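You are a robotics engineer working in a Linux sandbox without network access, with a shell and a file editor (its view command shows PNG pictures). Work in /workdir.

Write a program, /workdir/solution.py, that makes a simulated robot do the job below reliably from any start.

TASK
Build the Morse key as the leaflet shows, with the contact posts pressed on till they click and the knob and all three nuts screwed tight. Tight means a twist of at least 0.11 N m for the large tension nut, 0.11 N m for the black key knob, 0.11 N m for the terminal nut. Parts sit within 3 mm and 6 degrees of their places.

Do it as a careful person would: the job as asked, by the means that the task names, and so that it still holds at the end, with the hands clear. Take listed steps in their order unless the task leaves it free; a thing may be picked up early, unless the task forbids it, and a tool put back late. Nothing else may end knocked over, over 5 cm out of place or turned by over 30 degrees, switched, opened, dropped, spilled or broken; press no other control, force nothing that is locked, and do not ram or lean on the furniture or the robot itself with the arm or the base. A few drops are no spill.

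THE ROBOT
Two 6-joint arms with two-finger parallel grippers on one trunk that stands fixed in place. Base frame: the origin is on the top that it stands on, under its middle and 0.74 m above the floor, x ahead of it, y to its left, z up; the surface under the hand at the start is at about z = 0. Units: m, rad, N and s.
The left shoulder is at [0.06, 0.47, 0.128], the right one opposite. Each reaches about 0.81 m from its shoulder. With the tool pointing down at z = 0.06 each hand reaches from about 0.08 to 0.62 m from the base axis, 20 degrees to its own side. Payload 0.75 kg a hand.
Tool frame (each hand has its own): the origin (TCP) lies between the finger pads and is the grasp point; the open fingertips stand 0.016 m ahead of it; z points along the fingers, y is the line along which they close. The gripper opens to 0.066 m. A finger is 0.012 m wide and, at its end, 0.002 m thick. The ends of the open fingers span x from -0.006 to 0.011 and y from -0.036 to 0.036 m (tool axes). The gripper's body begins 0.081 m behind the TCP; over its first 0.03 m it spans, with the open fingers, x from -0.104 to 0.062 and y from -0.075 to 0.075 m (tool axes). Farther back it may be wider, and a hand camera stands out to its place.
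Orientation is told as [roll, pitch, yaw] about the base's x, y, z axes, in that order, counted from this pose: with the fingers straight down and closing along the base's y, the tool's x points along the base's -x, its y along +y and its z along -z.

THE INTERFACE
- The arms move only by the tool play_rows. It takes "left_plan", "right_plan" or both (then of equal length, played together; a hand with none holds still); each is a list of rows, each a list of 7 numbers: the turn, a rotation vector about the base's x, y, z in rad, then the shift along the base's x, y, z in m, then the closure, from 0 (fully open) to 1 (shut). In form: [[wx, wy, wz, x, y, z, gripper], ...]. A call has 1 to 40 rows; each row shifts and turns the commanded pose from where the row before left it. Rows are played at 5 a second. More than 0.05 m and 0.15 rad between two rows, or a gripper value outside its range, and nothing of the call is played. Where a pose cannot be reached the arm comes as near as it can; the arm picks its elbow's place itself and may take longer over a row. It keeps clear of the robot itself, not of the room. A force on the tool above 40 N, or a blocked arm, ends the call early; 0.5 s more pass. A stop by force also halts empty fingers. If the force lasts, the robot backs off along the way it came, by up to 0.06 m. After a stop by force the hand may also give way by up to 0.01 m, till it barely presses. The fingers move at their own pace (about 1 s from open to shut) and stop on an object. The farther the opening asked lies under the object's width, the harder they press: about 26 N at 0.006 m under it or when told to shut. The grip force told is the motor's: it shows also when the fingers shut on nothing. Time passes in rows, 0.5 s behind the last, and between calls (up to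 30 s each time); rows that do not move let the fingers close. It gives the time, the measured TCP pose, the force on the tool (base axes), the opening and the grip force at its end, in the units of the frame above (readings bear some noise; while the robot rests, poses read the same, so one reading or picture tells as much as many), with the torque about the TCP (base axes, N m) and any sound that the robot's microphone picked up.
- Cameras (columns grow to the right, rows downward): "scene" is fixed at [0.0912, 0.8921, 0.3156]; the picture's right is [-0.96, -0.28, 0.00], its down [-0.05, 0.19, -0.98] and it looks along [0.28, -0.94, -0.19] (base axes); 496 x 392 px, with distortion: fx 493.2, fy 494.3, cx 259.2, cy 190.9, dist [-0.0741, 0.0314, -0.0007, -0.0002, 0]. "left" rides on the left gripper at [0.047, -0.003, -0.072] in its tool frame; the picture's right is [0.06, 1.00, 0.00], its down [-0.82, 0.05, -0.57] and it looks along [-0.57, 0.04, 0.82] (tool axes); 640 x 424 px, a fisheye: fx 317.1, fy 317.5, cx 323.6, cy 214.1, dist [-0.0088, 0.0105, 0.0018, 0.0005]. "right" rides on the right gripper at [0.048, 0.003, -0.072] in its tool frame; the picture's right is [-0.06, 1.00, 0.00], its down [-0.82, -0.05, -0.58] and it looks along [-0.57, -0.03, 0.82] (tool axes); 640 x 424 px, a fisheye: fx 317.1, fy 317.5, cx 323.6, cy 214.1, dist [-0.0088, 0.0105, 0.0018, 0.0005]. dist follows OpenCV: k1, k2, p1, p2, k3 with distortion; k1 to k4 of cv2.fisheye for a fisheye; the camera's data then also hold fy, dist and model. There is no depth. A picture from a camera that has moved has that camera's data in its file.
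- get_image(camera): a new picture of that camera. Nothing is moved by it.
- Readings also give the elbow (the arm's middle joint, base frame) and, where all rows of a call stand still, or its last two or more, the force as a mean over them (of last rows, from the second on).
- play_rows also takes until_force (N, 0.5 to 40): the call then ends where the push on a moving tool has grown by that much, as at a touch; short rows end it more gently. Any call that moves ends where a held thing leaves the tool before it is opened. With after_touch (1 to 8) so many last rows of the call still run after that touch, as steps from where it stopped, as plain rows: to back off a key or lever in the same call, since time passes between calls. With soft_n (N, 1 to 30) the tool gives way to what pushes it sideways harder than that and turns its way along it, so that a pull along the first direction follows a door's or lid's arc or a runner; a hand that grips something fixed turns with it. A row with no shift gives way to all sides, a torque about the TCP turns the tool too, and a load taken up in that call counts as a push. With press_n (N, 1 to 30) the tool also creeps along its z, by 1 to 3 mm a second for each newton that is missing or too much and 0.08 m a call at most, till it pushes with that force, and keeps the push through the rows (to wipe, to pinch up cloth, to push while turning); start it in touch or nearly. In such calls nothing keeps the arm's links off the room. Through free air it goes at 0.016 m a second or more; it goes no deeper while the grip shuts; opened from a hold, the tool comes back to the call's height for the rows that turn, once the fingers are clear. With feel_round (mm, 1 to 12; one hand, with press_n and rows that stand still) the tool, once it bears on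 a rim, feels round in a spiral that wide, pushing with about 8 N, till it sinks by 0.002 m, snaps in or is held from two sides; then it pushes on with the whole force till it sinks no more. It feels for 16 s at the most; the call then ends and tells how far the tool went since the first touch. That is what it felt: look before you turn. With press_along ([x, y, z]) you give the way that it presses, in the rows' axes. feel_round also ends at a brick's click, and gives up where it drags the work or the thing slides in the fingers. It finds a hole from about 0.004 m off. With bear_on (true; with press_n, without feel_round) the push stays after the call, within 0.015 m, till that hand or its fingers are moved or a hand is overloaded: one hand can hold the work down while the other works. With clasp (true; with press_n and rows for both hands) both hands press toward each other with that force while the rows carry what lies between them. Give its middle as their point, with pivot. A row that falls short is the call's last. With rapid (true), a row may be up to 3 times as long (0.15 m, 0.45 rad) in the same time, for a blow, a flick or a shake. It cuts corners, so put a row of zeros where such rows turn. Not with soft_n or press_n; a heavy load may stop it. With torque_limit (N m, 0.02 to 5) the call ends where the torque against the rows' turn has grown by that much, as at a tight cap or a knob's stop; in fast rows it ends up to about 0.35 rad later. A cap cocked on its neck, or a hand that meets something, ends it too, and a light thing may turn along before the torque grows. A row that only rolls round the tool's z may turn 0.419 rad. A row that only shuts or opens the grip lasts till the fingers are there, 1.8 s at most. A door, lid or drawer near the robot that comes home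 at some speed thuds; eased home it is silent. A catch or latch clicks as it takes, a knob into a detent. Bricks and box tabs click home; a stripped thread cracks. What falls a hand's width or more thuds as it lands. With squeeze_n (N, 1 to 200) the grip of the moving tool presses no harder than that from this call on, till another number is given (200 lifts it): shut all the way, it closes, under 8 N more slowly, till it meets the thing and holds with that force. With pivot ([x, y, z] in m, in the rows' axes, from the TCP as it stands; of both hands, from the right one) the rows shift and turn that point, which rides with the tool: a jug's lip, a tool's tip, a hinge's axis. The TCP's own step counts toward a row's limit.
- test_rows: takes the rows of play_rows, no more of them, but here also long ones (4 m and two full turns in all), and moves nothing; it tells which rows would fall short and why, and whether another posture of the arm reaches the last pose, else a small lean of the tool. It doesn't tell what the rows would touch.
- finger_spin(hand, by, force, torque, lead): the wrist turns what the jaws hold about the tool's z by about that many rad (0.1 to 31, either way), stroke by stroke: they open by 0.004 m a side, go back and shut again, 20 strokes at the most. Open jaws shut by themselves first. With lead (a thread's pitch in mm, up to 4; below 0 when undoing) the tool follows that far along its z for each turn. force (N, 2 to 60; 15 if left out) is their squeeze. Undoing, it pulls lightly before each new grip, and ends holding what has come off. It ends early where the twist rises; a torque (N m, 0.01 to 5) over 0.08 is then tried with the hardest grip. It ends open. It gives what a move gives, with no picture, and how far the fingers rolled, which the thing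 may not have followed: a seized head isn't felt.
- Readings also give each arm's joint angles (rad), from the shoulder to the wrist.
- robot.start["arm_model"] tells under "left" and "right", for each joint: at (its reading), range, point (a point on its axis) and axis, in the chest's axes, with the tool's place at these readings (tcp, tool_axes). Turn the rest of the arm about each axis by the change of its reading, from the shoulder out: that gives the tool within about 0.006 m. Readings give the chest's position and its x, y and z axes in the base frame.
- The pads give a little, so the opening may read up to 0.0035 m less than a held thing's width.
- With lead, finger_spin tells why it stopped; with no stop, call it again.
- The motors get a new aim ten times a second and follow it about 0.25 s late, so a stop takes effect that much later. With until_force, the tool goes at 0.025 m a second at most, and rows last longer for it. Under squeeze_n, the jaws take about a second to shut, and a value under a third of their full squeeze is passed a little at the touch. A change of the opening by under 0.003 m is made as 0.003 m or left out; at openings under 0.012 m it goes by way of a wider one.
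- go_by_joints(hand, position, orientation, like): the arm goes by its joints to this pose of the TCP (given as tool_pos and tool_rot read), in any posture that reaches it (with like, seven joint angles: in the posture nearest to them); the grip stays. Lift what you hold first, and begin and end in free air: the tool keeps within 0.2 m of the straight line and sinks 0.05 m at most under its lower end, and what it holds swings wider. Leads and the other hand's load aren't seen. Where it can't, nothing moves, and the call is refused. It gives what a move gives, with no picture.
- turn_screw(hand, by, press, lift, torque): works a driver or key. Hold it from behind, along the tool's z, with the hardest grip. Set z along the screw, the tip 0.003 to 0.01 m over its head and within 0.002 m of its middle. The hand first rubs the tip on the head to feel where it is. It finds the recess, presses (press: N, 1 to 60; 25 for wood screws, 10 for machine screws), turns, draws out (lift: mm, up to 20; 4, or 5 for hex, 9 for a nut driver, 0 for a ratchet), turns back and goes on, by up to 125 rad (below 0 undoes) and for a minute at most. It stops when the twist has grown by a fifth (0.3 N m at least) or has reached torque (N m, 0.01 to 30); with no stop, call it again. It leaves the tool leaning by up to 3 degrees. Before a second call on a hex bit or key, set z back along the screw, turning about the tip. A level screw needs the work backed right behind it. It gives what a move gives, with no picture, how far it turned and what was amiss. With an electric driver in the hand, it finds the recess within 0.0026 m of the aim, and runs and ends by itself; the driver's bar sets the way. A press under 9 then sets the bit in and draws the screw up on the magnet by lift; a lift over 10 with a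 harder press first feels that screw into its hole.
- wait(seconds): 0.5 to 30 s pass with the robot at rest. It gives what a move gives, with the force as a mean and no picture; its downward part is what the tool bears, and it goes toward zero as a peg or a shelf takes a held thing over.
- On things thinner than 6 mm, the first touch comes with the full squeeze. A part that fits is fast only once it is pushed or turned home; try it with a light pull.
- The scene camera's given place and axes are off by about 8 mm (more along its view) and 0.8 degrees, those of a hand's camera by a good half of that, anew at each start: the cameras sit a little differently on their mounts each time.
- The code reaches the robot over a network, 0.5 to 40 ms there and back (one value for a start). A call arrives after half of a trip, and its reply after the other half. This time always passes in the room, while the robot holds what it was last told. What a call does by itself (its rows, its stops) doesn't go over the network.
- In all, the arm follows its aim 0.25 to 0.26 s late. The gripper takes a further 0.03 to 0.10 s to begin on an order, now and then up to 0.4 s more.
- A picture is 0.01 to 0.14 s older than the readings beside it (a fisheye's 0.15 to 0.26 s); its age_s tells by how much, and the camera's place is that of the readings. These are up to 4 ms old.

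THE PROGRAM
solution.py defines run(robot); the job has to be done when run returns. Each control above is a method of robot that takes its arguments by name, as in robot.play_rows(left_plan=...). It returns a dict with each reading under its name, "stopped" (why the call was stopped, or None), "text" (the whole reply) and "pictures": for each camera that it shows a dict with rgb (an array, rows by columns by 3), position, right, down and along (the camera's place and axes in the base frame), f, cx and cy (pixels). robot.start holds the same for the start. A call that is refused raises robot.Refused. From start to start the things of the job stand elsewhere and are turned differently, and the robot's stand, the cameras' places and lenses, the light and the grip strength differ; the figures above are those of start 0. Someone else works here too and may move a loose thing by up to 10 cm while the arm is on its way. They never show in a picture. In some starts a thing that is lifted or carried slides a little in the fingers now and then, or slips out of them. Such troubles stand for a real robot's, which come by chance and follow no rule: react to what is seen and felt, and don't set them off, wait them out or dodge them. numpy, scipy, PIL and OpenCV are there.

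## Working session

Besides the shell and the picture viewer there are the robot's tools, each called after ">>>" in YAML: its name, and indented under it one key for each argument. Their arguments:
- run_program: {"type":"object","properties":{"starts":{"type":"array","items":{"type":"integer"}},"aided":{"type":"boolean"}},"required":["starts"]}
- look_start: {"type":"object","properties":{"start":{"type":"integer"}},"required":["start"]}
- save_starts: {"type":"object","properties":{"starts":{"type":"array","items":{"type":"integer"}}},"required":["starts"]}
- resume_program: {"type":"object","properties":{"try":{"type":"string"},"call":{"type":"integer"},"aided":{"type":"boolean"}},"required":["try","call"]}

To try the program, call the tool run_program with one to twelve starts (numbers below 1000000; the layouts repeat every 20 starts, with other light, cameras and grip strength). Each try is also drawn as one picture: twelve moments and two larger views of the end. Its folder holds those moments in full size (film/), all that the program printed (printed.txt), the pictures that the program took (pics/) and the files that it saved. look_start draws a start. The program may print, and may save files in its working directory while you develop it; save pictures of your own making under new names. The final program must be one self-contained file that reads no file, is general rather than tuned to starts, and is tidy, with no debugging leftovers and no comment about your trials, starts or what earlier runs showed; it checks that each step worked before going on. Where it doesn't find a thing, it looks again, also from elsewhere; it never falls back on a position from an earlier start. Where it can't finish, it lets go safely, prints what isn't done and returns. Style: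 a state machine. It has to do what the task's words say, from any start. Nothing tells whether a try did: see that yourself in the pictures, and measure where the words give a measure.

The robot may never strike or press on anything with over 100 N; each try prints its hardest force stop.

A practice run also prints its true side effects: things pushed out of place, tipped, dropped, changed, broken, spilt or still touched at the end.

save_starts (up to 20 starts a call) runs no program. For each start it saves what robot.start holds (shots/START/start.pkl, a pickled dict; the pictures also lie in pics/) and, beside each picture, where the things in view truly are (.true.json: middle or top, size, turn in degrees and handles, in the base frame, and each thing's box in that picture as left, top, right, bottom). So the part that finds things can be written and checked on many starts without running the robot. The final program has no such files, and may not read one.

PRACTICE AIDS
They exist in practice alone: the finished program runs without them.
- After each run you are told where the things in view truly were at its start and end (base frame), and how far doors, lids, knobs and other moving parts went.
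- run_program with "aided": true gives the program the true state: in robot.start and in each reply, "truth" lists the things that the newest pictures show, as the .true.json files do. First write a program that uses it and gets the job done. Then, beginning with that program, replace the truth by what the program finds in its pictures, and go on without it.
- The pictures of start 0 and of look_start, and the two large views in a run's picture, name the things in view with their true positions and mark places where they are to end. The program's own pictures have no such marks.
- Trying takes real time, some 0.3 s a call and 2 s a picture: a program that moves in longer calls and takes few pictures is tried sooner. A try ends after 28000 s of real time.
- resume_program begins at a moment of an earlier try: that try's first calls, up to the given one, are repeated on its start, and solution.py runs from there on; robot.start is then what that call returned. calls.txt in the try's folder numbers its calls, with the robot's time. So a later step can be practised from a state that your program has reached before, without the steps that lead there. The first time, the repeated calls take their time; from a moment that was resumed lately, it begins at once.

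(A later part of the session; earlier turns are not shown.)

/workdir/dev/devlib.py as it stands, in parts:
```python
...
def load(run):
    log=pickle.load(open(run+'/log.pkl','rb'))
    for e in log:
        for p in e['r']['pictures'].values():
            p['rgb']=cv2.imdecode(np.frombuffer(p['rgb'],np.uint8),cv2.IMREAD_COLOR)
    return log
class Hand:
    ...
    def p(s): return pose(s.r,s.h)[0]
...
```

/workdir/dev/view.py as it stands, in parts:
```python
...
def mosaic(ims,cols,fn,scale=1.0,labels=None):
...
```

>>> run_program:
  starts: [3,2,12,18,4,8]
  aided: true

```text
start 3: the program ran to its end; ended at 172 s after 172 calls; force stops 0; side effects: none; picture: runs/005_start3/film.png
truly, at the start (base frame, m): brass bearing cradle middle [0.494, -0.047, 0.027], turned 51.0 degrees; coil spring middle [0.344, -0.171, 0.02], turned 153.0 degrees; brass key lever middle [0.362, -0.245, 0.03], turned -90.0 degrees; white bush middle [0.465, 0.181, 0.014], turned -20.0 degrees; brown finger plate middle [0.43, -0.31, 0.02], turned -90.0 degrees; green collar middle [0.469, 0.241, 0.007], turned 1.0 degrees; red collar middle [0.269, -0.235, 0.015], turned -69.0 degrees; contact post middle [0.486, -0.099, 0.017], turned 67.0 degrees; contact post middle [0.489, -0.189, 0.017], turned -121.0 degrees; large tension nut middle [0.38, -0.175, 0.017], turned -90.0 degrees; black key knob middle [0.34, -0.31, 0.024], turned -90.0 degrees; terminal nut middle [0.301, 0.073, 0.017], turned -54.0 degrees; terminal nut middle [0.236, -0.015, 0.017], turned 100.0 degrees; morse key base middle [0.37, -0.07, 0.043], turned -90.0 degrees; beige job board middle [0.37, -0.07, 0.012], turned -90.0 degrees; morse key leaflet middle [0.638, -0.04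, 0.133], turned -91.0 degrees
truly, at the end (base frame, m): brass bearing cradle middle [0.494, -0.047, 0.027], turned 51.0 degrees; coil spring middle [0.344, -0.171, 0.02], turned 153.0 degrees; brass key lever middle [0.362, -0.245, 0.03], turned -90.0 degrees; white bush middle [0.465, 0.181, 0.014], turned -20.0 degrees; brown finger plate middle [0.43, -0.31, 0.02], turned -90.0 degrees; green collar middle [0.469, 0.241, 0.007], turned 1.0 degrees; red collar middle [0.269, -0.235, 0.015], turned -69.0 degrees; contact post middle [0.486, -0.099, 0.017], turned 67.0 degrees; contact post middle [0.489, -0.189, 0.017], turned -121.0 degrees; large tension nut middle [0.38, -0.175, 0.017], turned -90.0 degrees; black key knob middle [0.34, -0.31, 0.024], turned -90.0 degrees; terminal nut middle [0.301, 0.073, 0.017], turned -54.0 degrees; terminal nut middle [0.236, -0.015, 0.017], turned 100.0 degrees; duster middle [0.352, 0.401, 0.018], its own corners [[0.282, 0.376, 0.001], [0.23, 0.428, 0.007], [0.5, 0.407, 0.001], [0.378, 0.286, 0.001]], 28% lying open; morse key base middle [0.37, -0.07, 0.043], turned -90.0 degrees; beige job board middle [0.37, -0.07, 0.012], turned -90.0 degrees
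real 217.38347005844116

start 2: the program ran to its end; ended at 176 s after 172 calls; force stops 0; side effects: none; picture: runs/005_start2/film.png
truly, at the start (base frame, m): brass bearing cradle middle [0.45, 0.123, 0.027], turned -101.0 degrees; coil spring middle [0.286, -0.168, 0.02], turned -158.0 degrees; brass key lever middle [0.432, -0.36, 0.022], turned 156.0 degrees; white bush middle [0.336, 0.2, 0.014], turned -172.0 degrees; brown finger plate middle [0.38, -0.31, 0.02], turned -90.0 degrees; green collar middle [0.158, 0.031, 0.005], turned 67.0 degrees; red collar middle [0.22, -0.162, 0.015], turned 47.0 degrees; contact post middle [0.433, -0.032, 0.017], turned -68.0 degrees; contact post middle [0.417, -0.258, 0.017], turned 10.0 degrees; large tension nut middle [0.282, 0.071, 0.017], turned -166.0 degrees; black key knob middle [0.31, -0.317, 0.024], turned -54.0 degrees; terminal nut middle [0.201, 0.096, 0.017], turned 60.0 degrees; terminal nut middle [0.237, 0.165, 0.017], turned -36.0 degrees; morse key base middle [0.32, -0.07, 0.043], turned -90.0 degrees; beige job board middle [0.32, -0.07, 0.012], turned -90.0 degrees; duster middle [0.302, 0.401, 0.018], its own corners [[0.232, 0.376, 0.001], [0.18, 0.428, 0.007], [0.45, 0.406, 0.001], [0.328, 0.286, 0.001]], 28% lying open
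truly, at the end (base frame, m): brass bearing cradle middle [0.45, 0.123, 0.027], turned -101.0 degrees; coil spring middle [0.367, -0.178, 0.02], turned -143.0 degrees; brass key lever middle [0.432, -0.36, 0.022], turned 156.0 degrees; white bush middle [0.336, 0.2, 0.014], turned -172.0 degrees; brown finger plate middle [0.38, -0.31, 0.02], turned -90.0 degrees; green collar middle [0.158, 0.031, 0.005], turned 67.0 degrees; red collar middle [0.22, -0.162, 0.015], turned 47.0 degrees; contact post middle [0.433, -0.032, 0.017], turned -68.0 degrees; contact post middle [0.417, -0.258, 0.017], turned 10.0 degrees; large tension nut middle [0.282, 0.071, 0.017], turned -166.0 degrees; black key knob middle [0.31, -0.317, 0.024], turned -54.0 degrees; terminal nut middle [0.201, 0.096, 0.017], turned 60.0 degrees; terminal nut middle [0.237, 0.165, 0.017], turned -36.0 degrees; duster middle [0.302, 0.401, 0.018], its own corners [[0.232, 0.376, 0.001], [0.18, 0.428, 0.007], [0.45, 0.406, 0.001], [0.328, 0.286, 0.001]], 28% lying open; morse key base middle [0.32, -0.07, 0.043], turned -90.0 degrees; beige job board middle [0.32, -0.07, 0.012], turned -90.0 degrees
real 215.70208954811096

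start 12: the program ran to its end; ended at 176 s after 172 calls; force stops 0; side effects: none; picture: runs/005_start12/film.png
truly, at the start (base frame, m): brass bearing cradle middle [0.494, 0.026, 0.027], turned -177.0 degrees; coil spring middle [0.335, 0.413, 0.006], turned -6.0 degrees; brass key lever middle [0.362, -0.095, 0.03], turned -90.0 degrees; white bush middle [0.321, 0.286, 0.014], turned 126.0 degrees; brown finger plate middle [0.43, -0.16, 0.02], turned -90.0 degrees; green collar middle [0.422, 0.392, 0.007], turned 139.0 degrees; red collar middle [0.271, -0.064, 0.015], turned -4.0 degrees; contact post middle [0.407, 0.192, 0.017], turned 0.0 degrees; contact post middle [0.446, 0.155, 0.017], turned -43.0 degrees; large tension nut middle [0.502, -0.166, 0.017], turned -90.0 degrees; black key knob middle [0.534, -0.237, 0.014], turned 7.0 degrees; terminal nut middle [0.286, 0.276, 0.017], turned -160.0 degrees; terminal nut middle [0.232, 0.269, 0.017], turned 165.0 degrees; morse key base middle [0.37, 0.08, 0.043], turned -90.0 degrees; beige job board middle [0.37, 0.08, 0.012], turned -90.0 degrees; morse key leaflet middle [0.635, 0.08, 0.133], turned -90.0 degrees
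truly, at the end (base frame, m): brass bearing cradle middle [0.494, 0.026, 0.027], turned -177.0 degrees; coil spring middle [0.335, 0.413, 0.006], turned -6.0 degrees; brass key lever middle [0.362, -0.095, 0.03], turned -90.0 degrees; white bush middle [0.321, 0.286, 0.014], turned 126.0 degrees; brown finger plate middle [0.43, -0.16, 0.02], turned -90.0 degrees; green collar middle [0.422, 0.392, 0.007], turned 139.0 degrees; red collar middle [0.271, -0.064, 0.015], turned -4.0 degrees; contact post middle [0.407, 0.192, 0.017], turned 0.0 degrees; contact post middle [0.446, 0.155, 0.017], turned -43.0 degrees; large tension nut middle [0.502, -0.166, 0.017], turned -90.0 degrees; black key knob middle [0.534, -0.237, 0.014], turned 7.0 degrees; terminal nut middle [0.286, 0.276, 0.017], turned -160.0 degrees; terminal nut middle [0.232, 0.269, 0.017], turned 165.0 degrees; duster middle [0.352, 0.551, 0.018], its own corners [[0.282, 0.526, 0.001], [0.23, 0.578, 0.007], [0.5, 0.557, 0.001], [0.378, 0.436, 0.001]], 28% lying open; morse key base middle [0.37, 0.08, 0.043], turned -90.0 degrees; beige job board middle [0.37, 0.08, 0.012], turned -90.0 degrees
real 220.1616599559784

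start 18: the program ran to its end; ended at 167 s after 172 calls; force stops 0; side effects: none; picture: runs/005_start18/film.png
truly, at the start (base frame, m): brass bearing cradle middle [0.356, -0.213, 0.027], turned 9.0 degrees; coil spring middle [0.16, -0.012, 0.006], turned 90.0 degrees; brass key lever middle [0.275, -0.264, 0.026], turned 88.0 degrees; white bush middle [0.365, 0.124, 0.014], turned -126.0 degrees; brown finger plate middle [0.38, -0.36, 0.02], turned -90.0 degrees; green collar middle [0.318, 0.104, 0.015], turned 85.0 degrees; red collar middle [0.183, -0.182, 0.015], turned 14.0 degrees; contact post middle [0.45, 0.031, 0.017], turned 130.0 degrees; contact post middle [0.442, -0.021, 0.017], turned -153.0 degrees; large tension nut middle [0.395, -0.413, 0.017], turned 75.0 degrees; black key knob middle [0.312, -0.321, 0.024], turned -93.0 degrees; terminal nut middle [0.156, 0.107, 0.007], turned 11.0 degrees; terminal nut middle [0.187, -0.063, 0.017], turned -27.0 degrees; duster middle [0.302, 0.351, 0.018], its own corners [[0.232, 0.326, 0.001], [0.18, 0.378, 0.007], [0.45, 0.357, 0.001], [0.328, 0.236, 0.001]], 28% lying open; morse key base middle [0.32, -0.12, 0.043], turned -90.0 degrees; beige job board middle [0.32, -0.12, 0.012], turned -90.0 degrees
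truly, at the end (base frame, m): brass bearing cradle middle [0.356, -0.213, 0.027], turned 9.0 degrees; coil spring middle [0.16, -0.012, 0.006], turned 90.0 degrees; brass key lever middle [0.275, -0.264, 0.026], turned 88.0 degrees; white bush middle [0.365, 0.124, 0.014], turned -126.0 degrees; brown finger plate middle [0.38, -0.36, 0.02], turned -90.0 degrees; green collar middle [0.318, 0.104, 0.015], turned 85.0 degrees; red collar middle [0.183, -0.182, 0.015], turned 14.0 degrees; contact post middle [0.45, 0.031, 0.017], turned 130.0 degrees; contact post middle [0.442, -0.021, 0.017], turned -153.0 degrees; large tension nut middle [0.395, -0.413, 0.017], turned 75.0 degrees; black key knob middle [0.312, -0.321, 0.024], turned -93.0 degrees; terminal nut middle [0.156, 0.107, 0.007], turned 11.0 degrees; terminal nut middle [0.187, -0.063, 0.017], turned -27.0 degrees; duster middle [0.302, 0.351, 0.018], its own corners [[0.232, 0.326, 0.001], [0.18, 0.378, 0.007], [0.45, 0.357, 0.001], [0.328, 0.236, 0.001]], 28% lying open; morse key base middle [0.32, -0.12, 0.043], turned -90.0 degrees; beige job board middle [0.32, -0.12, 0.012], turned -90.0 degrees
real 204.50574326515198

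start 4: the program ran to its end; ended at 173 s after 172 calls; force stops 0; side effects: none; picture: runs/005_start4/film.png
truly, at the start (base frame, m): brass bearing cradle middle [0.455, 0.136, 0.027], turned -73.0 degrees; coil spring middle [0.297, 0.201, 0.02], turned -179.0 degrees; brass key lever middle [0.468, -0.303, 0.025], turned 163.0 degrees; white bush middle [0.334, 0.175, 0.014], turned -54.0 degrees; brown finger plate middle [0.43, -0.31, 0.02], turned -90.0 degrees; green collar middle [0.373, 0.203, 0.015], turned -178.0 degrees; red collar middle [0.302, -0.275, 0.015], turned 127.0 degrees; contact post middle [0.483, -0.032, 0.017], turned 148.0 degrees; contact post middle [0.485, -0.201, 0.017], turned 66.0 degrees; large tension nut middle [0.24, 0.049, 0.017], turned -166.0 degrees; black key knob middle [0.363, -0.211, 0.024], turned -165.0 degrees; terminal nut middle [0.249, -0.099, 0.017], turned 55.0 degrees; terminal nut middle [0.198, -0.032, 0.007], turned 124.0 degrees; morse key base middle [0.37, -0.07, 0.043], turned -90.0 degrees; beige job board middle [0.37, -0.07, 0.012], turned -90.0 degrees; morse key leaflet middle [0.642, -0.087, 0.133], turned -90.0 degrees
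truly, at the end (base frame, m): brass bearing cradle middle [0.484, 0.181, 0.027], turned -88.0 degrees; coil spring middle [0.297, 0.201, 0.02], turned -179.0 degrees; brass key lever middle [0.468, -0.303, 0.025], turned 163.0 degrees; white bush middle [0.334, 0.175, 0.014], turned -54.0 degrees; brown finger plate middle [0.43, -0.31, 0.02], turned -90.0 degrees; green collar middle [0.373, 0.203, 0.015], turned -178.0 degrees; red collar middle [0.302, -0.275, 0.015], turned 127.0 degrees; contact post middle [0.483, -0.032, 0.017], turned 148.0 degrees; contact post middle [0.485, -0.201, 0.017], turned 66.0 degrees; large tension nut middle [0.24, 0.049, 0.017], turned -166.0 degrees; black key knob middle [0.363, -0.211, 0.024], turned -165.0 degrees; terminal nut middle [0.249, -0.099, 0.017], turned 55.0 degrees; terminal nut middle [0.198, -0.032, 0.007], turned 124.0 degrees; duster middle [0.352, 0.401, 0.018], its own corners [[0.282, 0.376, 0.001], [0.23, 0.428, 0.007], [0.5, 0.406, 0.001], [0.378, 0.286, 0.001]], 28% lying open; morse key base middle [0.37, -0.07, 0.043], turned -90.0 degrees; beige job board middle [0.37, -0.07, 0.012], turned -90.0 degrees
real 219.79999113082886

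start 8: the program ran to its end; ended at 171 s after 172 calls; force stops 0; side effects: none; picture: runs/005_start8/film.png
truly, at the start (base frame, m): brass bearing cradle middle [0.421, 0.159, 0.027], turned -20.0 degrees; coil spring middle [0.195, 0.275, 0.02], turned 150.0 degrees; brass key lever middle [0.312, -0.145, 0.03], turned -90.0 degrees; white bush middle [0.272, 0.258, 0.014], turned -26.0 degrees; brown finger plate middle [0.38, -0.21, 0.02], turned -90.0 degrees; green collar middle [0.392, 0.34, 0.005], turned 176.0 degrees; red collar middle [0.226, -0.212, 0.015], turned -76.0 degrees; contact post middle [0.478, 0.106, 0.007], turned 3.0 degrees; contact post middle [0.415, -0.142, 0.017], turned -42.0 degrees; large tension nut middle [0.165, 0.084, 0.01], turned -81.0 degrees; black key knob middle [0.286, -0.241, 0.024], turned 75.0 degrees; terminal nut middle [0.323, 0.142, 0.017], turned -30.0 degrees; terminal nut middle [0.276, -0.097, 0.017], turned 144.0 degrees; morse key base middle [0.32, 0.03, 0.043], turned -90.0 degrees; beige job board middle [0.32, 0.03, 0.012], turned -90.0 degrees; morse key leaflet middle [0.587, -0.006, 0.133], turned -89.0 degrees
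truly, at the end (base frame, m): brass bearing cradle middle [0.421, 0.159, 0.027], turned -20.0 degrees; coil spring middle [0.195, 0.275, 0.02], turned 150.0 degrees; brass key lever middle [0.312, -0.145, 0.03], turned -90.0 degrees; white bush middle [0.272, 0.258, 0.014], turned -26.0 degrees; brown finger plate middle [0.38, -0.21, 0.02], turned -90.0 degrees; red collar middle [0.226, -0.212, 0.015], turned -76.0 degrees; contact post middle [0.478, 0.106, 0.007], turned 3.0 degrees; contact post middle [0.415, -0.142, 0.017], turned -42.0 degrees; large tension nut middle [0.165, 0.084, 0.01], turned -81.0 degrees; black key knob middle [0.286, -0.241, 0.024], turned 75.0 degrees; terminal nut middle [0.323, 0.142, 0.017], turned -30.0 degrees; terminal nut middle [0.276, -0.097, 0.017], turned 144.0 degrees; duster middle [0.302, 0.501, 0.018], its own corners [[0.232, 0.476, 0.001], [0.18, 0.528, 0.007], [0.45, 0.507, 0.001], [0.328, 0.386, 0.001]], 28% lying open; morse key base middle [0.32, 0.03, 0.043], turned -90.0 degrees; beige job board middle [0.32, 0.03, 0.012], turned -90.0 degrees
real 215.90227365493774
```

```bash
cd /workdir; cat > tmp/b.py <<'EOF'
import sys; sys.path.insert(0,'/workdir/dev')
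from devlib import *; from view import *
import collections
crops=collections.defaultdict(list)
for s in [3,2,12,18,4,8]:
    for i,e in enumerate(load(f'runs/005_start{s}')):
        if e['name']!='get_image': continue
        h=e['kw']['camera']; im=e['r']['pictures'][h]['rgb']
        for t in e['r']['truth']:
            if t['name']+str(t['centre'])==e['tag'] and 'box' in t:
                l,tp,r,b=t['box']; c=((l+r)/2,(tp+b)/2); w=max(r-l,b-tp)*0.62+4
                S=300; M=np.array([[2*w/S,0,c[0]-w],[0,2*w/S,c[1]-w]])
                cr=cv2.warpAffine(im,M,(S,S),flags=cv2.WARP_INVERSE_MAP|cv2.INTER_CUBIC)[::-1,::-1]
                crops[t['name']].append((cr,f"{s}/{i} t{t['tilt']}",t['tilt']))
pickle.dump(dict(crops),open('tmp/crops.pkl','wb'))
def show(names,fn,n):
    L=[]
    for nm in names:
        c=sorted(crops[nm],key=lambda x:-x[2])[:n]; L+=c
    mosaic([x[0] for x in L],6,fn,labels=[x[1] for x in L])
show(['green collar','white bush','terminal nut'],'tmp/m0.png',12)
show(['large tension nut','black key knob','coil spring','contact post','brown finger plate'],'tmp/m1.png',6)
EOF
python3 tmp/b.py
```

```text
Traceback (most recent call last):
  File "/workdir/tmp/b.py", line 21, in <module>
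    show(['green collar','white bush','terminal nut'],'tmp/m0.png',12)
    ~~~~^^^^^^^^^^^^^^^^^^^^^^^^^^^^^^^^^^^^^^^^^^^^^^^^^^^^^^^^^^^^^^
  File "/workdir/tmp/b.py", line 20, in show
    mosaic([x[0] for x in L],6,fn,labels=[x[1] for x in L])
    ~~~~~~^^^^^^^^^^^^^^^^^^^^^^^^^^^^^^^^^^^^^^^^^^^^^^^^^
  File "/workdir/dev/view.py", line 4, in mosaic
    h=max(i.shape[0] for i in ims); w=max(i.shape[1] for i in ims)
ValueError: max() iterable argument is empty
```

View /workdir/tmp/m0.png

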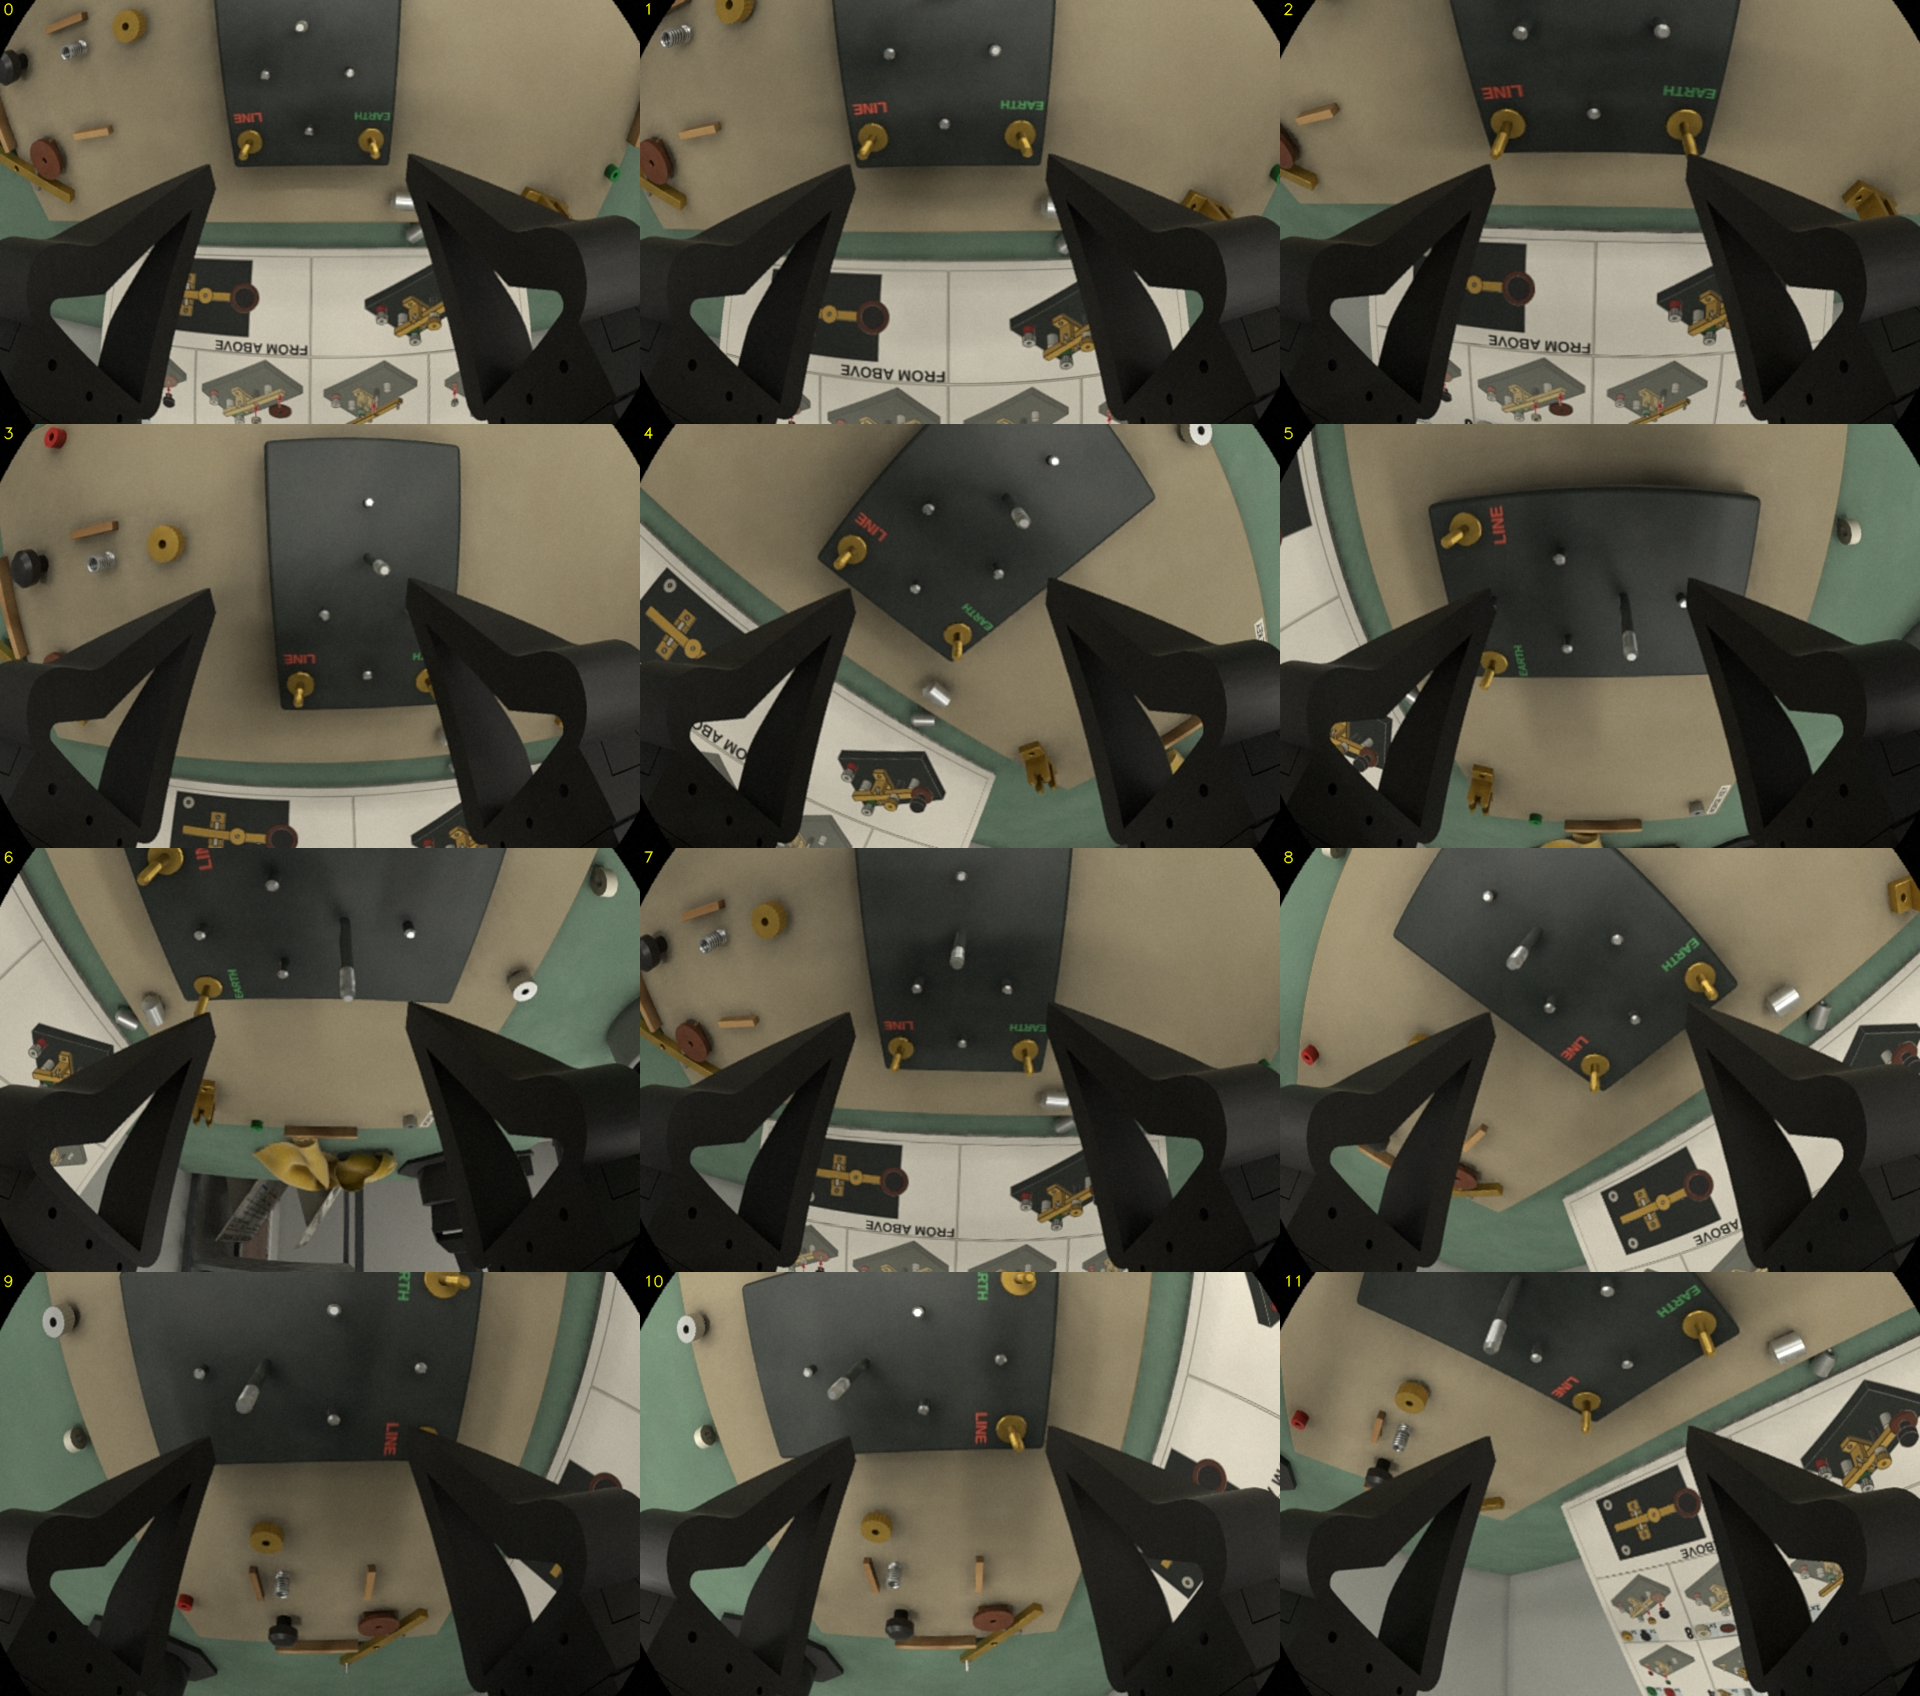

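View /workdir/tmp/m1.png

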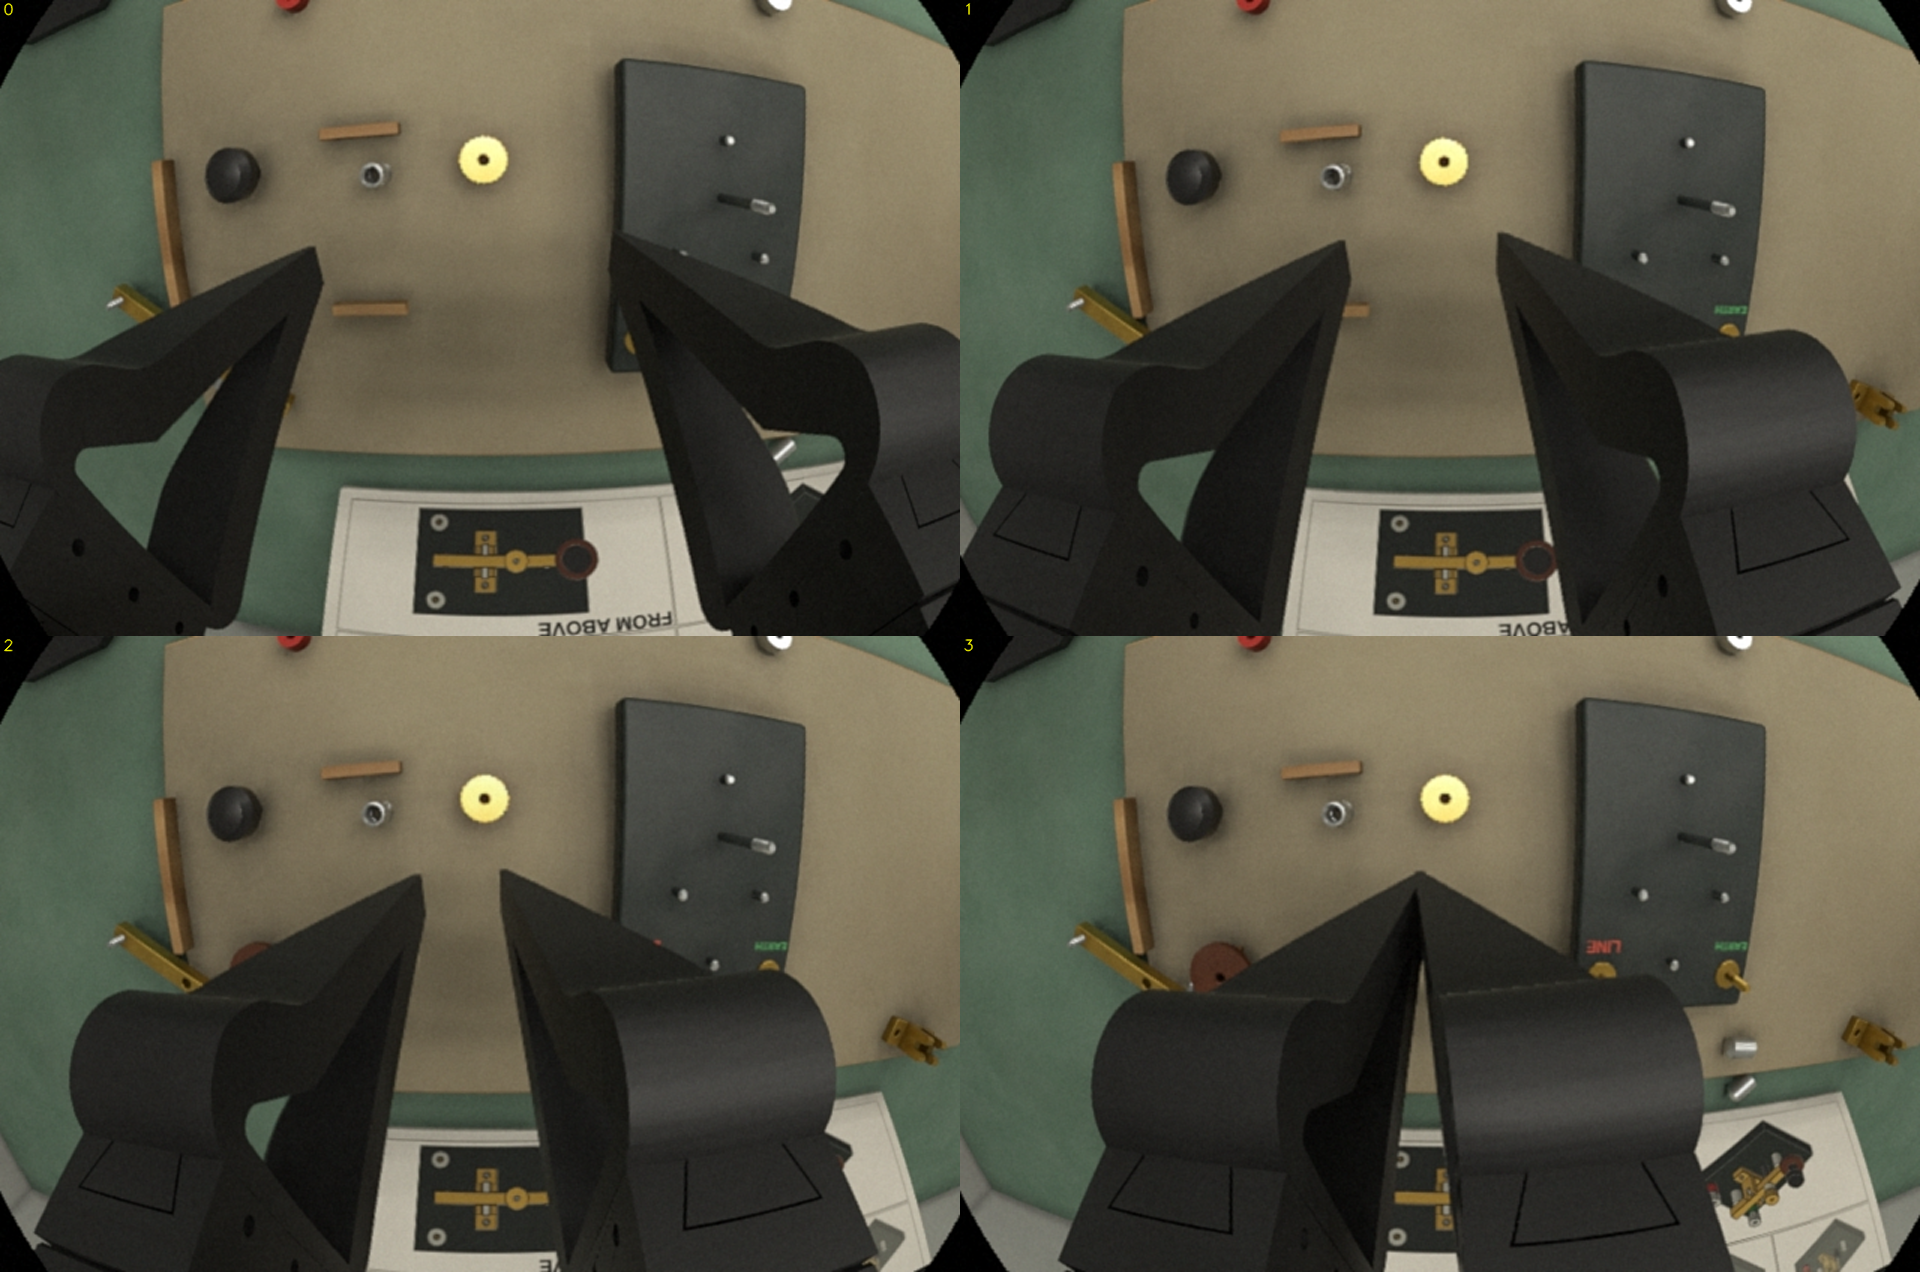

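```bash
cd /workdir; ls runs/005_start3/pics | head -8; cat >> dev/devlib.py <<'EOF'
def proj(p,P):
    R=np.array([p['right'],p['down'],p['along']]); X=(np.asarray(P,float)-p['position'])@R.T
    r=np.hypot(X[...,0],X[...,1])+1e-12; th=np.arctan2(r,X[...,2]); k=p['dist']; t2=th*th
    d=th*(1+t2*(k[0]+t2*(k[1]+t2*(k[2]+t2*k[3]))))/r
    return np.stack([p['f']*d*X[...,0]+p['cx'],p['fy']*d*X[...,1]+p['cy']],-1)
EOF
cat > tmp/b.py <<'EOF'
import sys; sys.path.insert(0,'/workdir/dev')
from devlib import *; from view import *
import collections
crops=collections.defaultdict(list)
for s in [3,2,12,18,4,8]:
    for i,e in enumerate(load(f'runs/005_start{s}')):
        if e['name']!='get_image': continue
        h=e['kw']['camera']; p=e['r']['pictures'][h]; im=p['rgb']
        for t in e['r']['truth']:
            if t['name']+str(t['centre'])==e['tag']:
                c=proj(p,t['centre']); w=(max(t['size'])*0.62+0.011)*317/np.linalg.norm(p['position']-t['centre'])
                S=260; M=np.array([[2*w/S,0,c[0]-w],[0,2*w/S,c[1]-w]])
                cr=cv2.warpAffine(im,M,(S,S),flags=cv2.WARP_INVERSE_MAP|cv2.INTER_CUBIC)[::-1,::-1]
                crops[t['name']].append((cr,f"{s}/{i} t{t['tilt']}",t['tilt']))
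pickle.dump(dict(crops),open('tmp/crops.pkl','wb'))
def show(names,fn,n):
    L=[]
    for nm in names:
        c=sorted(crops[nm],key=lambda x:-x[2])[:n]; L+=c
    mosaic([x[0] for x in L],6,fn,labels=[x[1] for x in L])
show(['green collar','terminal nut'],'tmp/m0.png',12)
show(['white bush','large tension nut','black key knob','coil spring','contact post'],'tmp/m1.png',6)
EOF
python3 tmp/b.py
```

```text
000_left.json
000_left.png
000_right.json
000_right.png
000_scene.json
000_scene.png
006_right.json
006_right.png
```

View /workdir/tmp/m0.png

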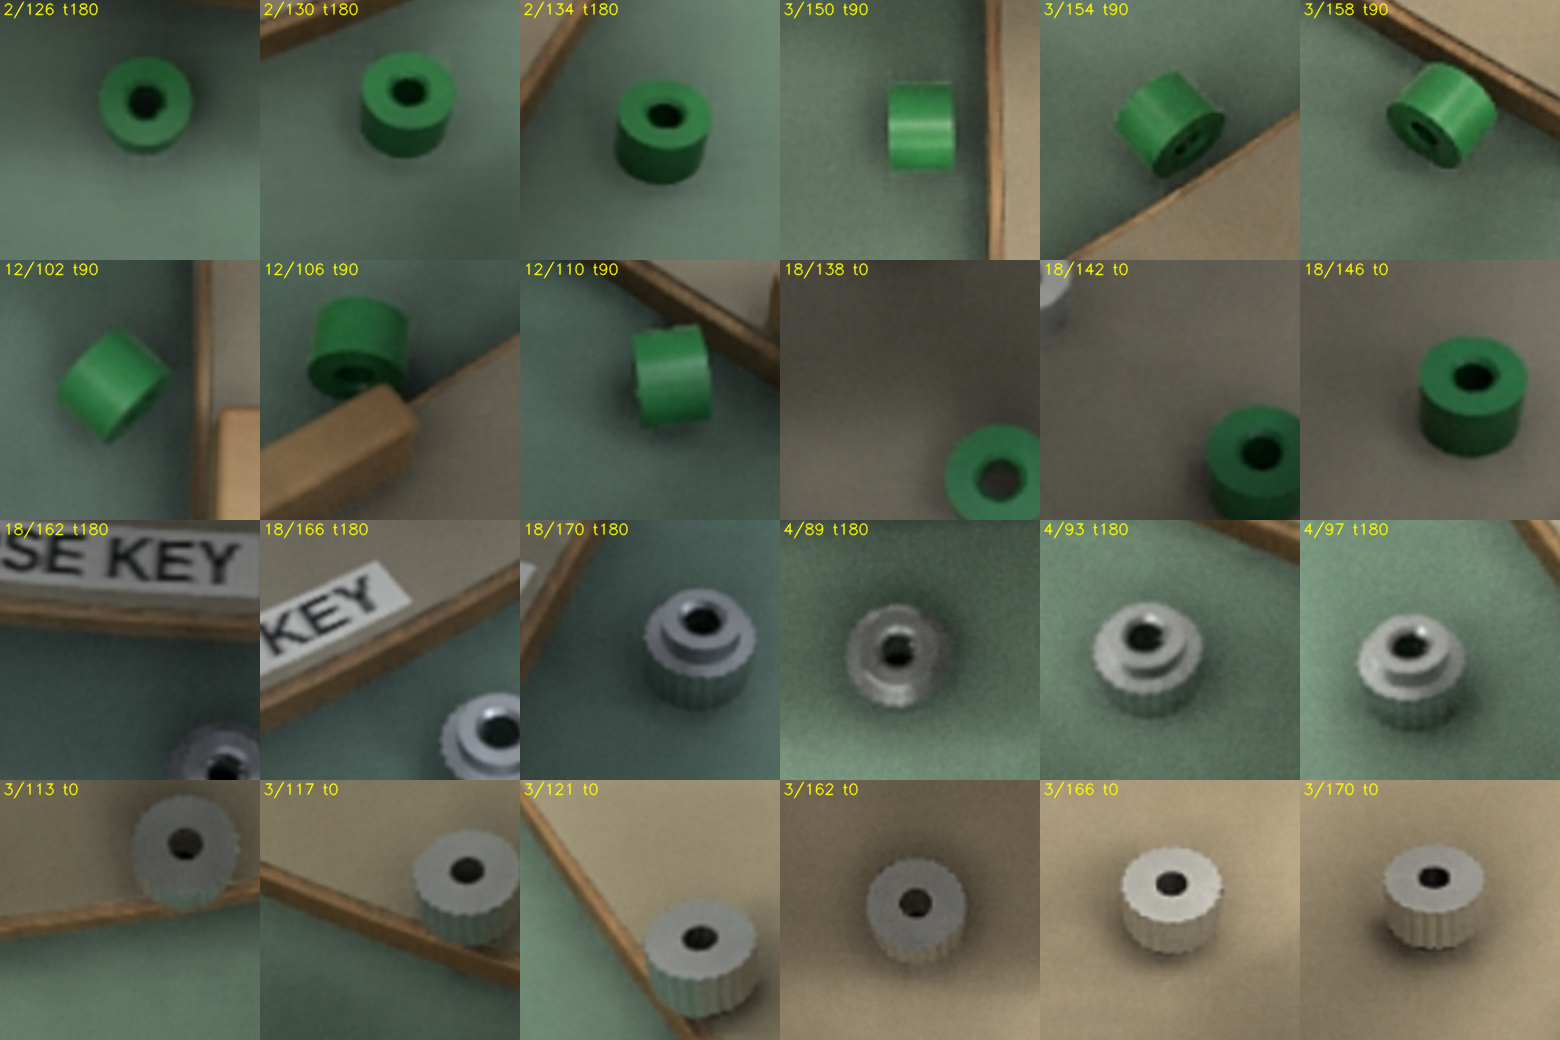

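View /workdir/tmp/m1.png

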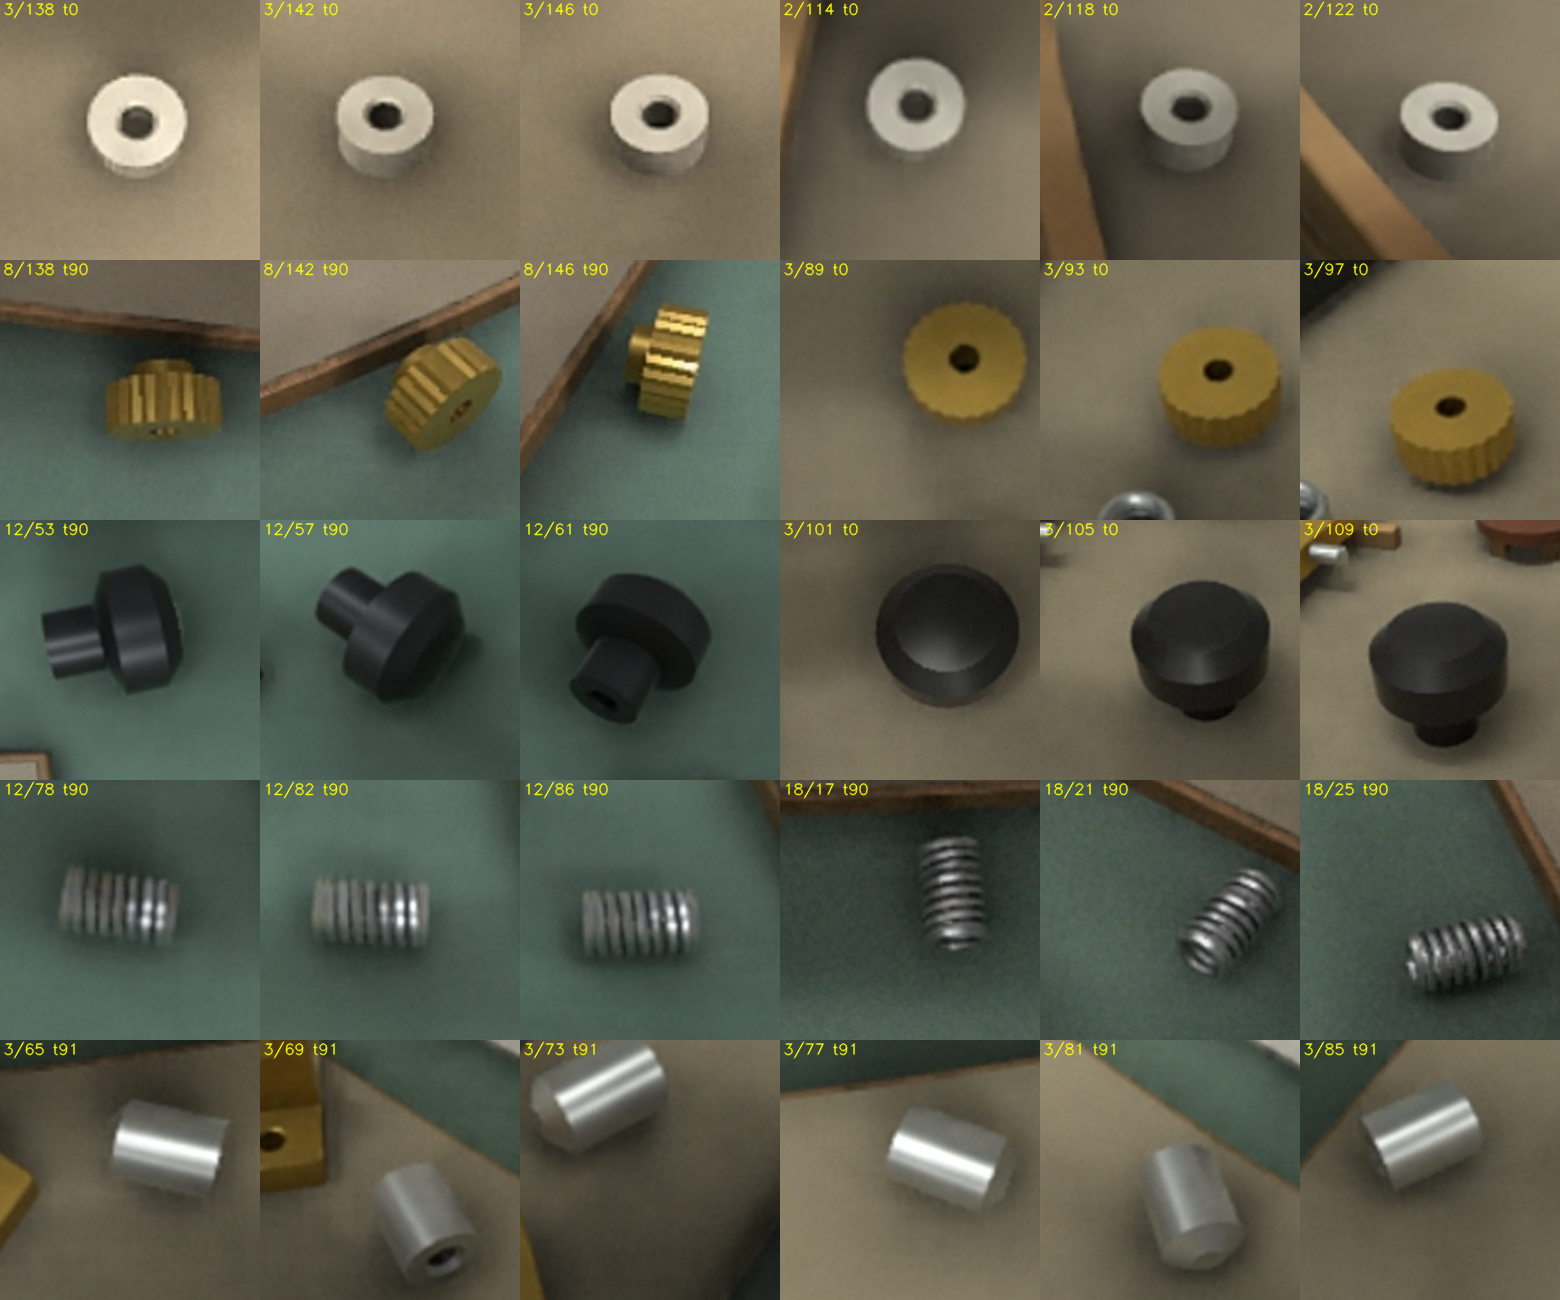

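```bash
cd /workdir; cat > tmp/c.py <<'EOF'
import sys; sys.path.insert(0,'/workdir/dev')
from devlib import *; from view import *
L=[];lab=[]
def crop(s,name,w,S,sel=(0,1,2)):
    k=0
    for i,e in enumerate(load(f'runs/005_start{s}')):
        if e['name']=='get_image' and e['tag'].startswith(name):
            if k in sel:
                p=e['r']['pictures'][e['kw']['camera']]; c=proj(p,eval(e['tag'][len(name):]))
                M=np.array([[2*w/S,0,c[0]-w],[0,2*w/S,c[1]-w]])
                L.append(cv2.warpAffine(p['rgb'],M,(S,S),flags=cv2.WARP_INVERSE_MAP|cv2.INTER_CUBIC)[::-1,::-1]); lab.append(f'{s}/{i}')
            k+=1
crop(2,'brass bearing cradle',100,440); crop(8,'brass bearing cradle',100,440,(1,))
crop(3,'brass key lever',170,440,(0,2)); crop(4,'brass key lever',170,440,(0,1))
crop(18,'brass key lever',170,440,(0,2));crop(2,'brass key lever',170,440,(0,));crop(3,'brown finger plate',90,440,(2,))
mosaic(L,4,'tmp/m0.png',labels=lab)
EOF
python3 tmp/c.py
```

```text
(no output)
```

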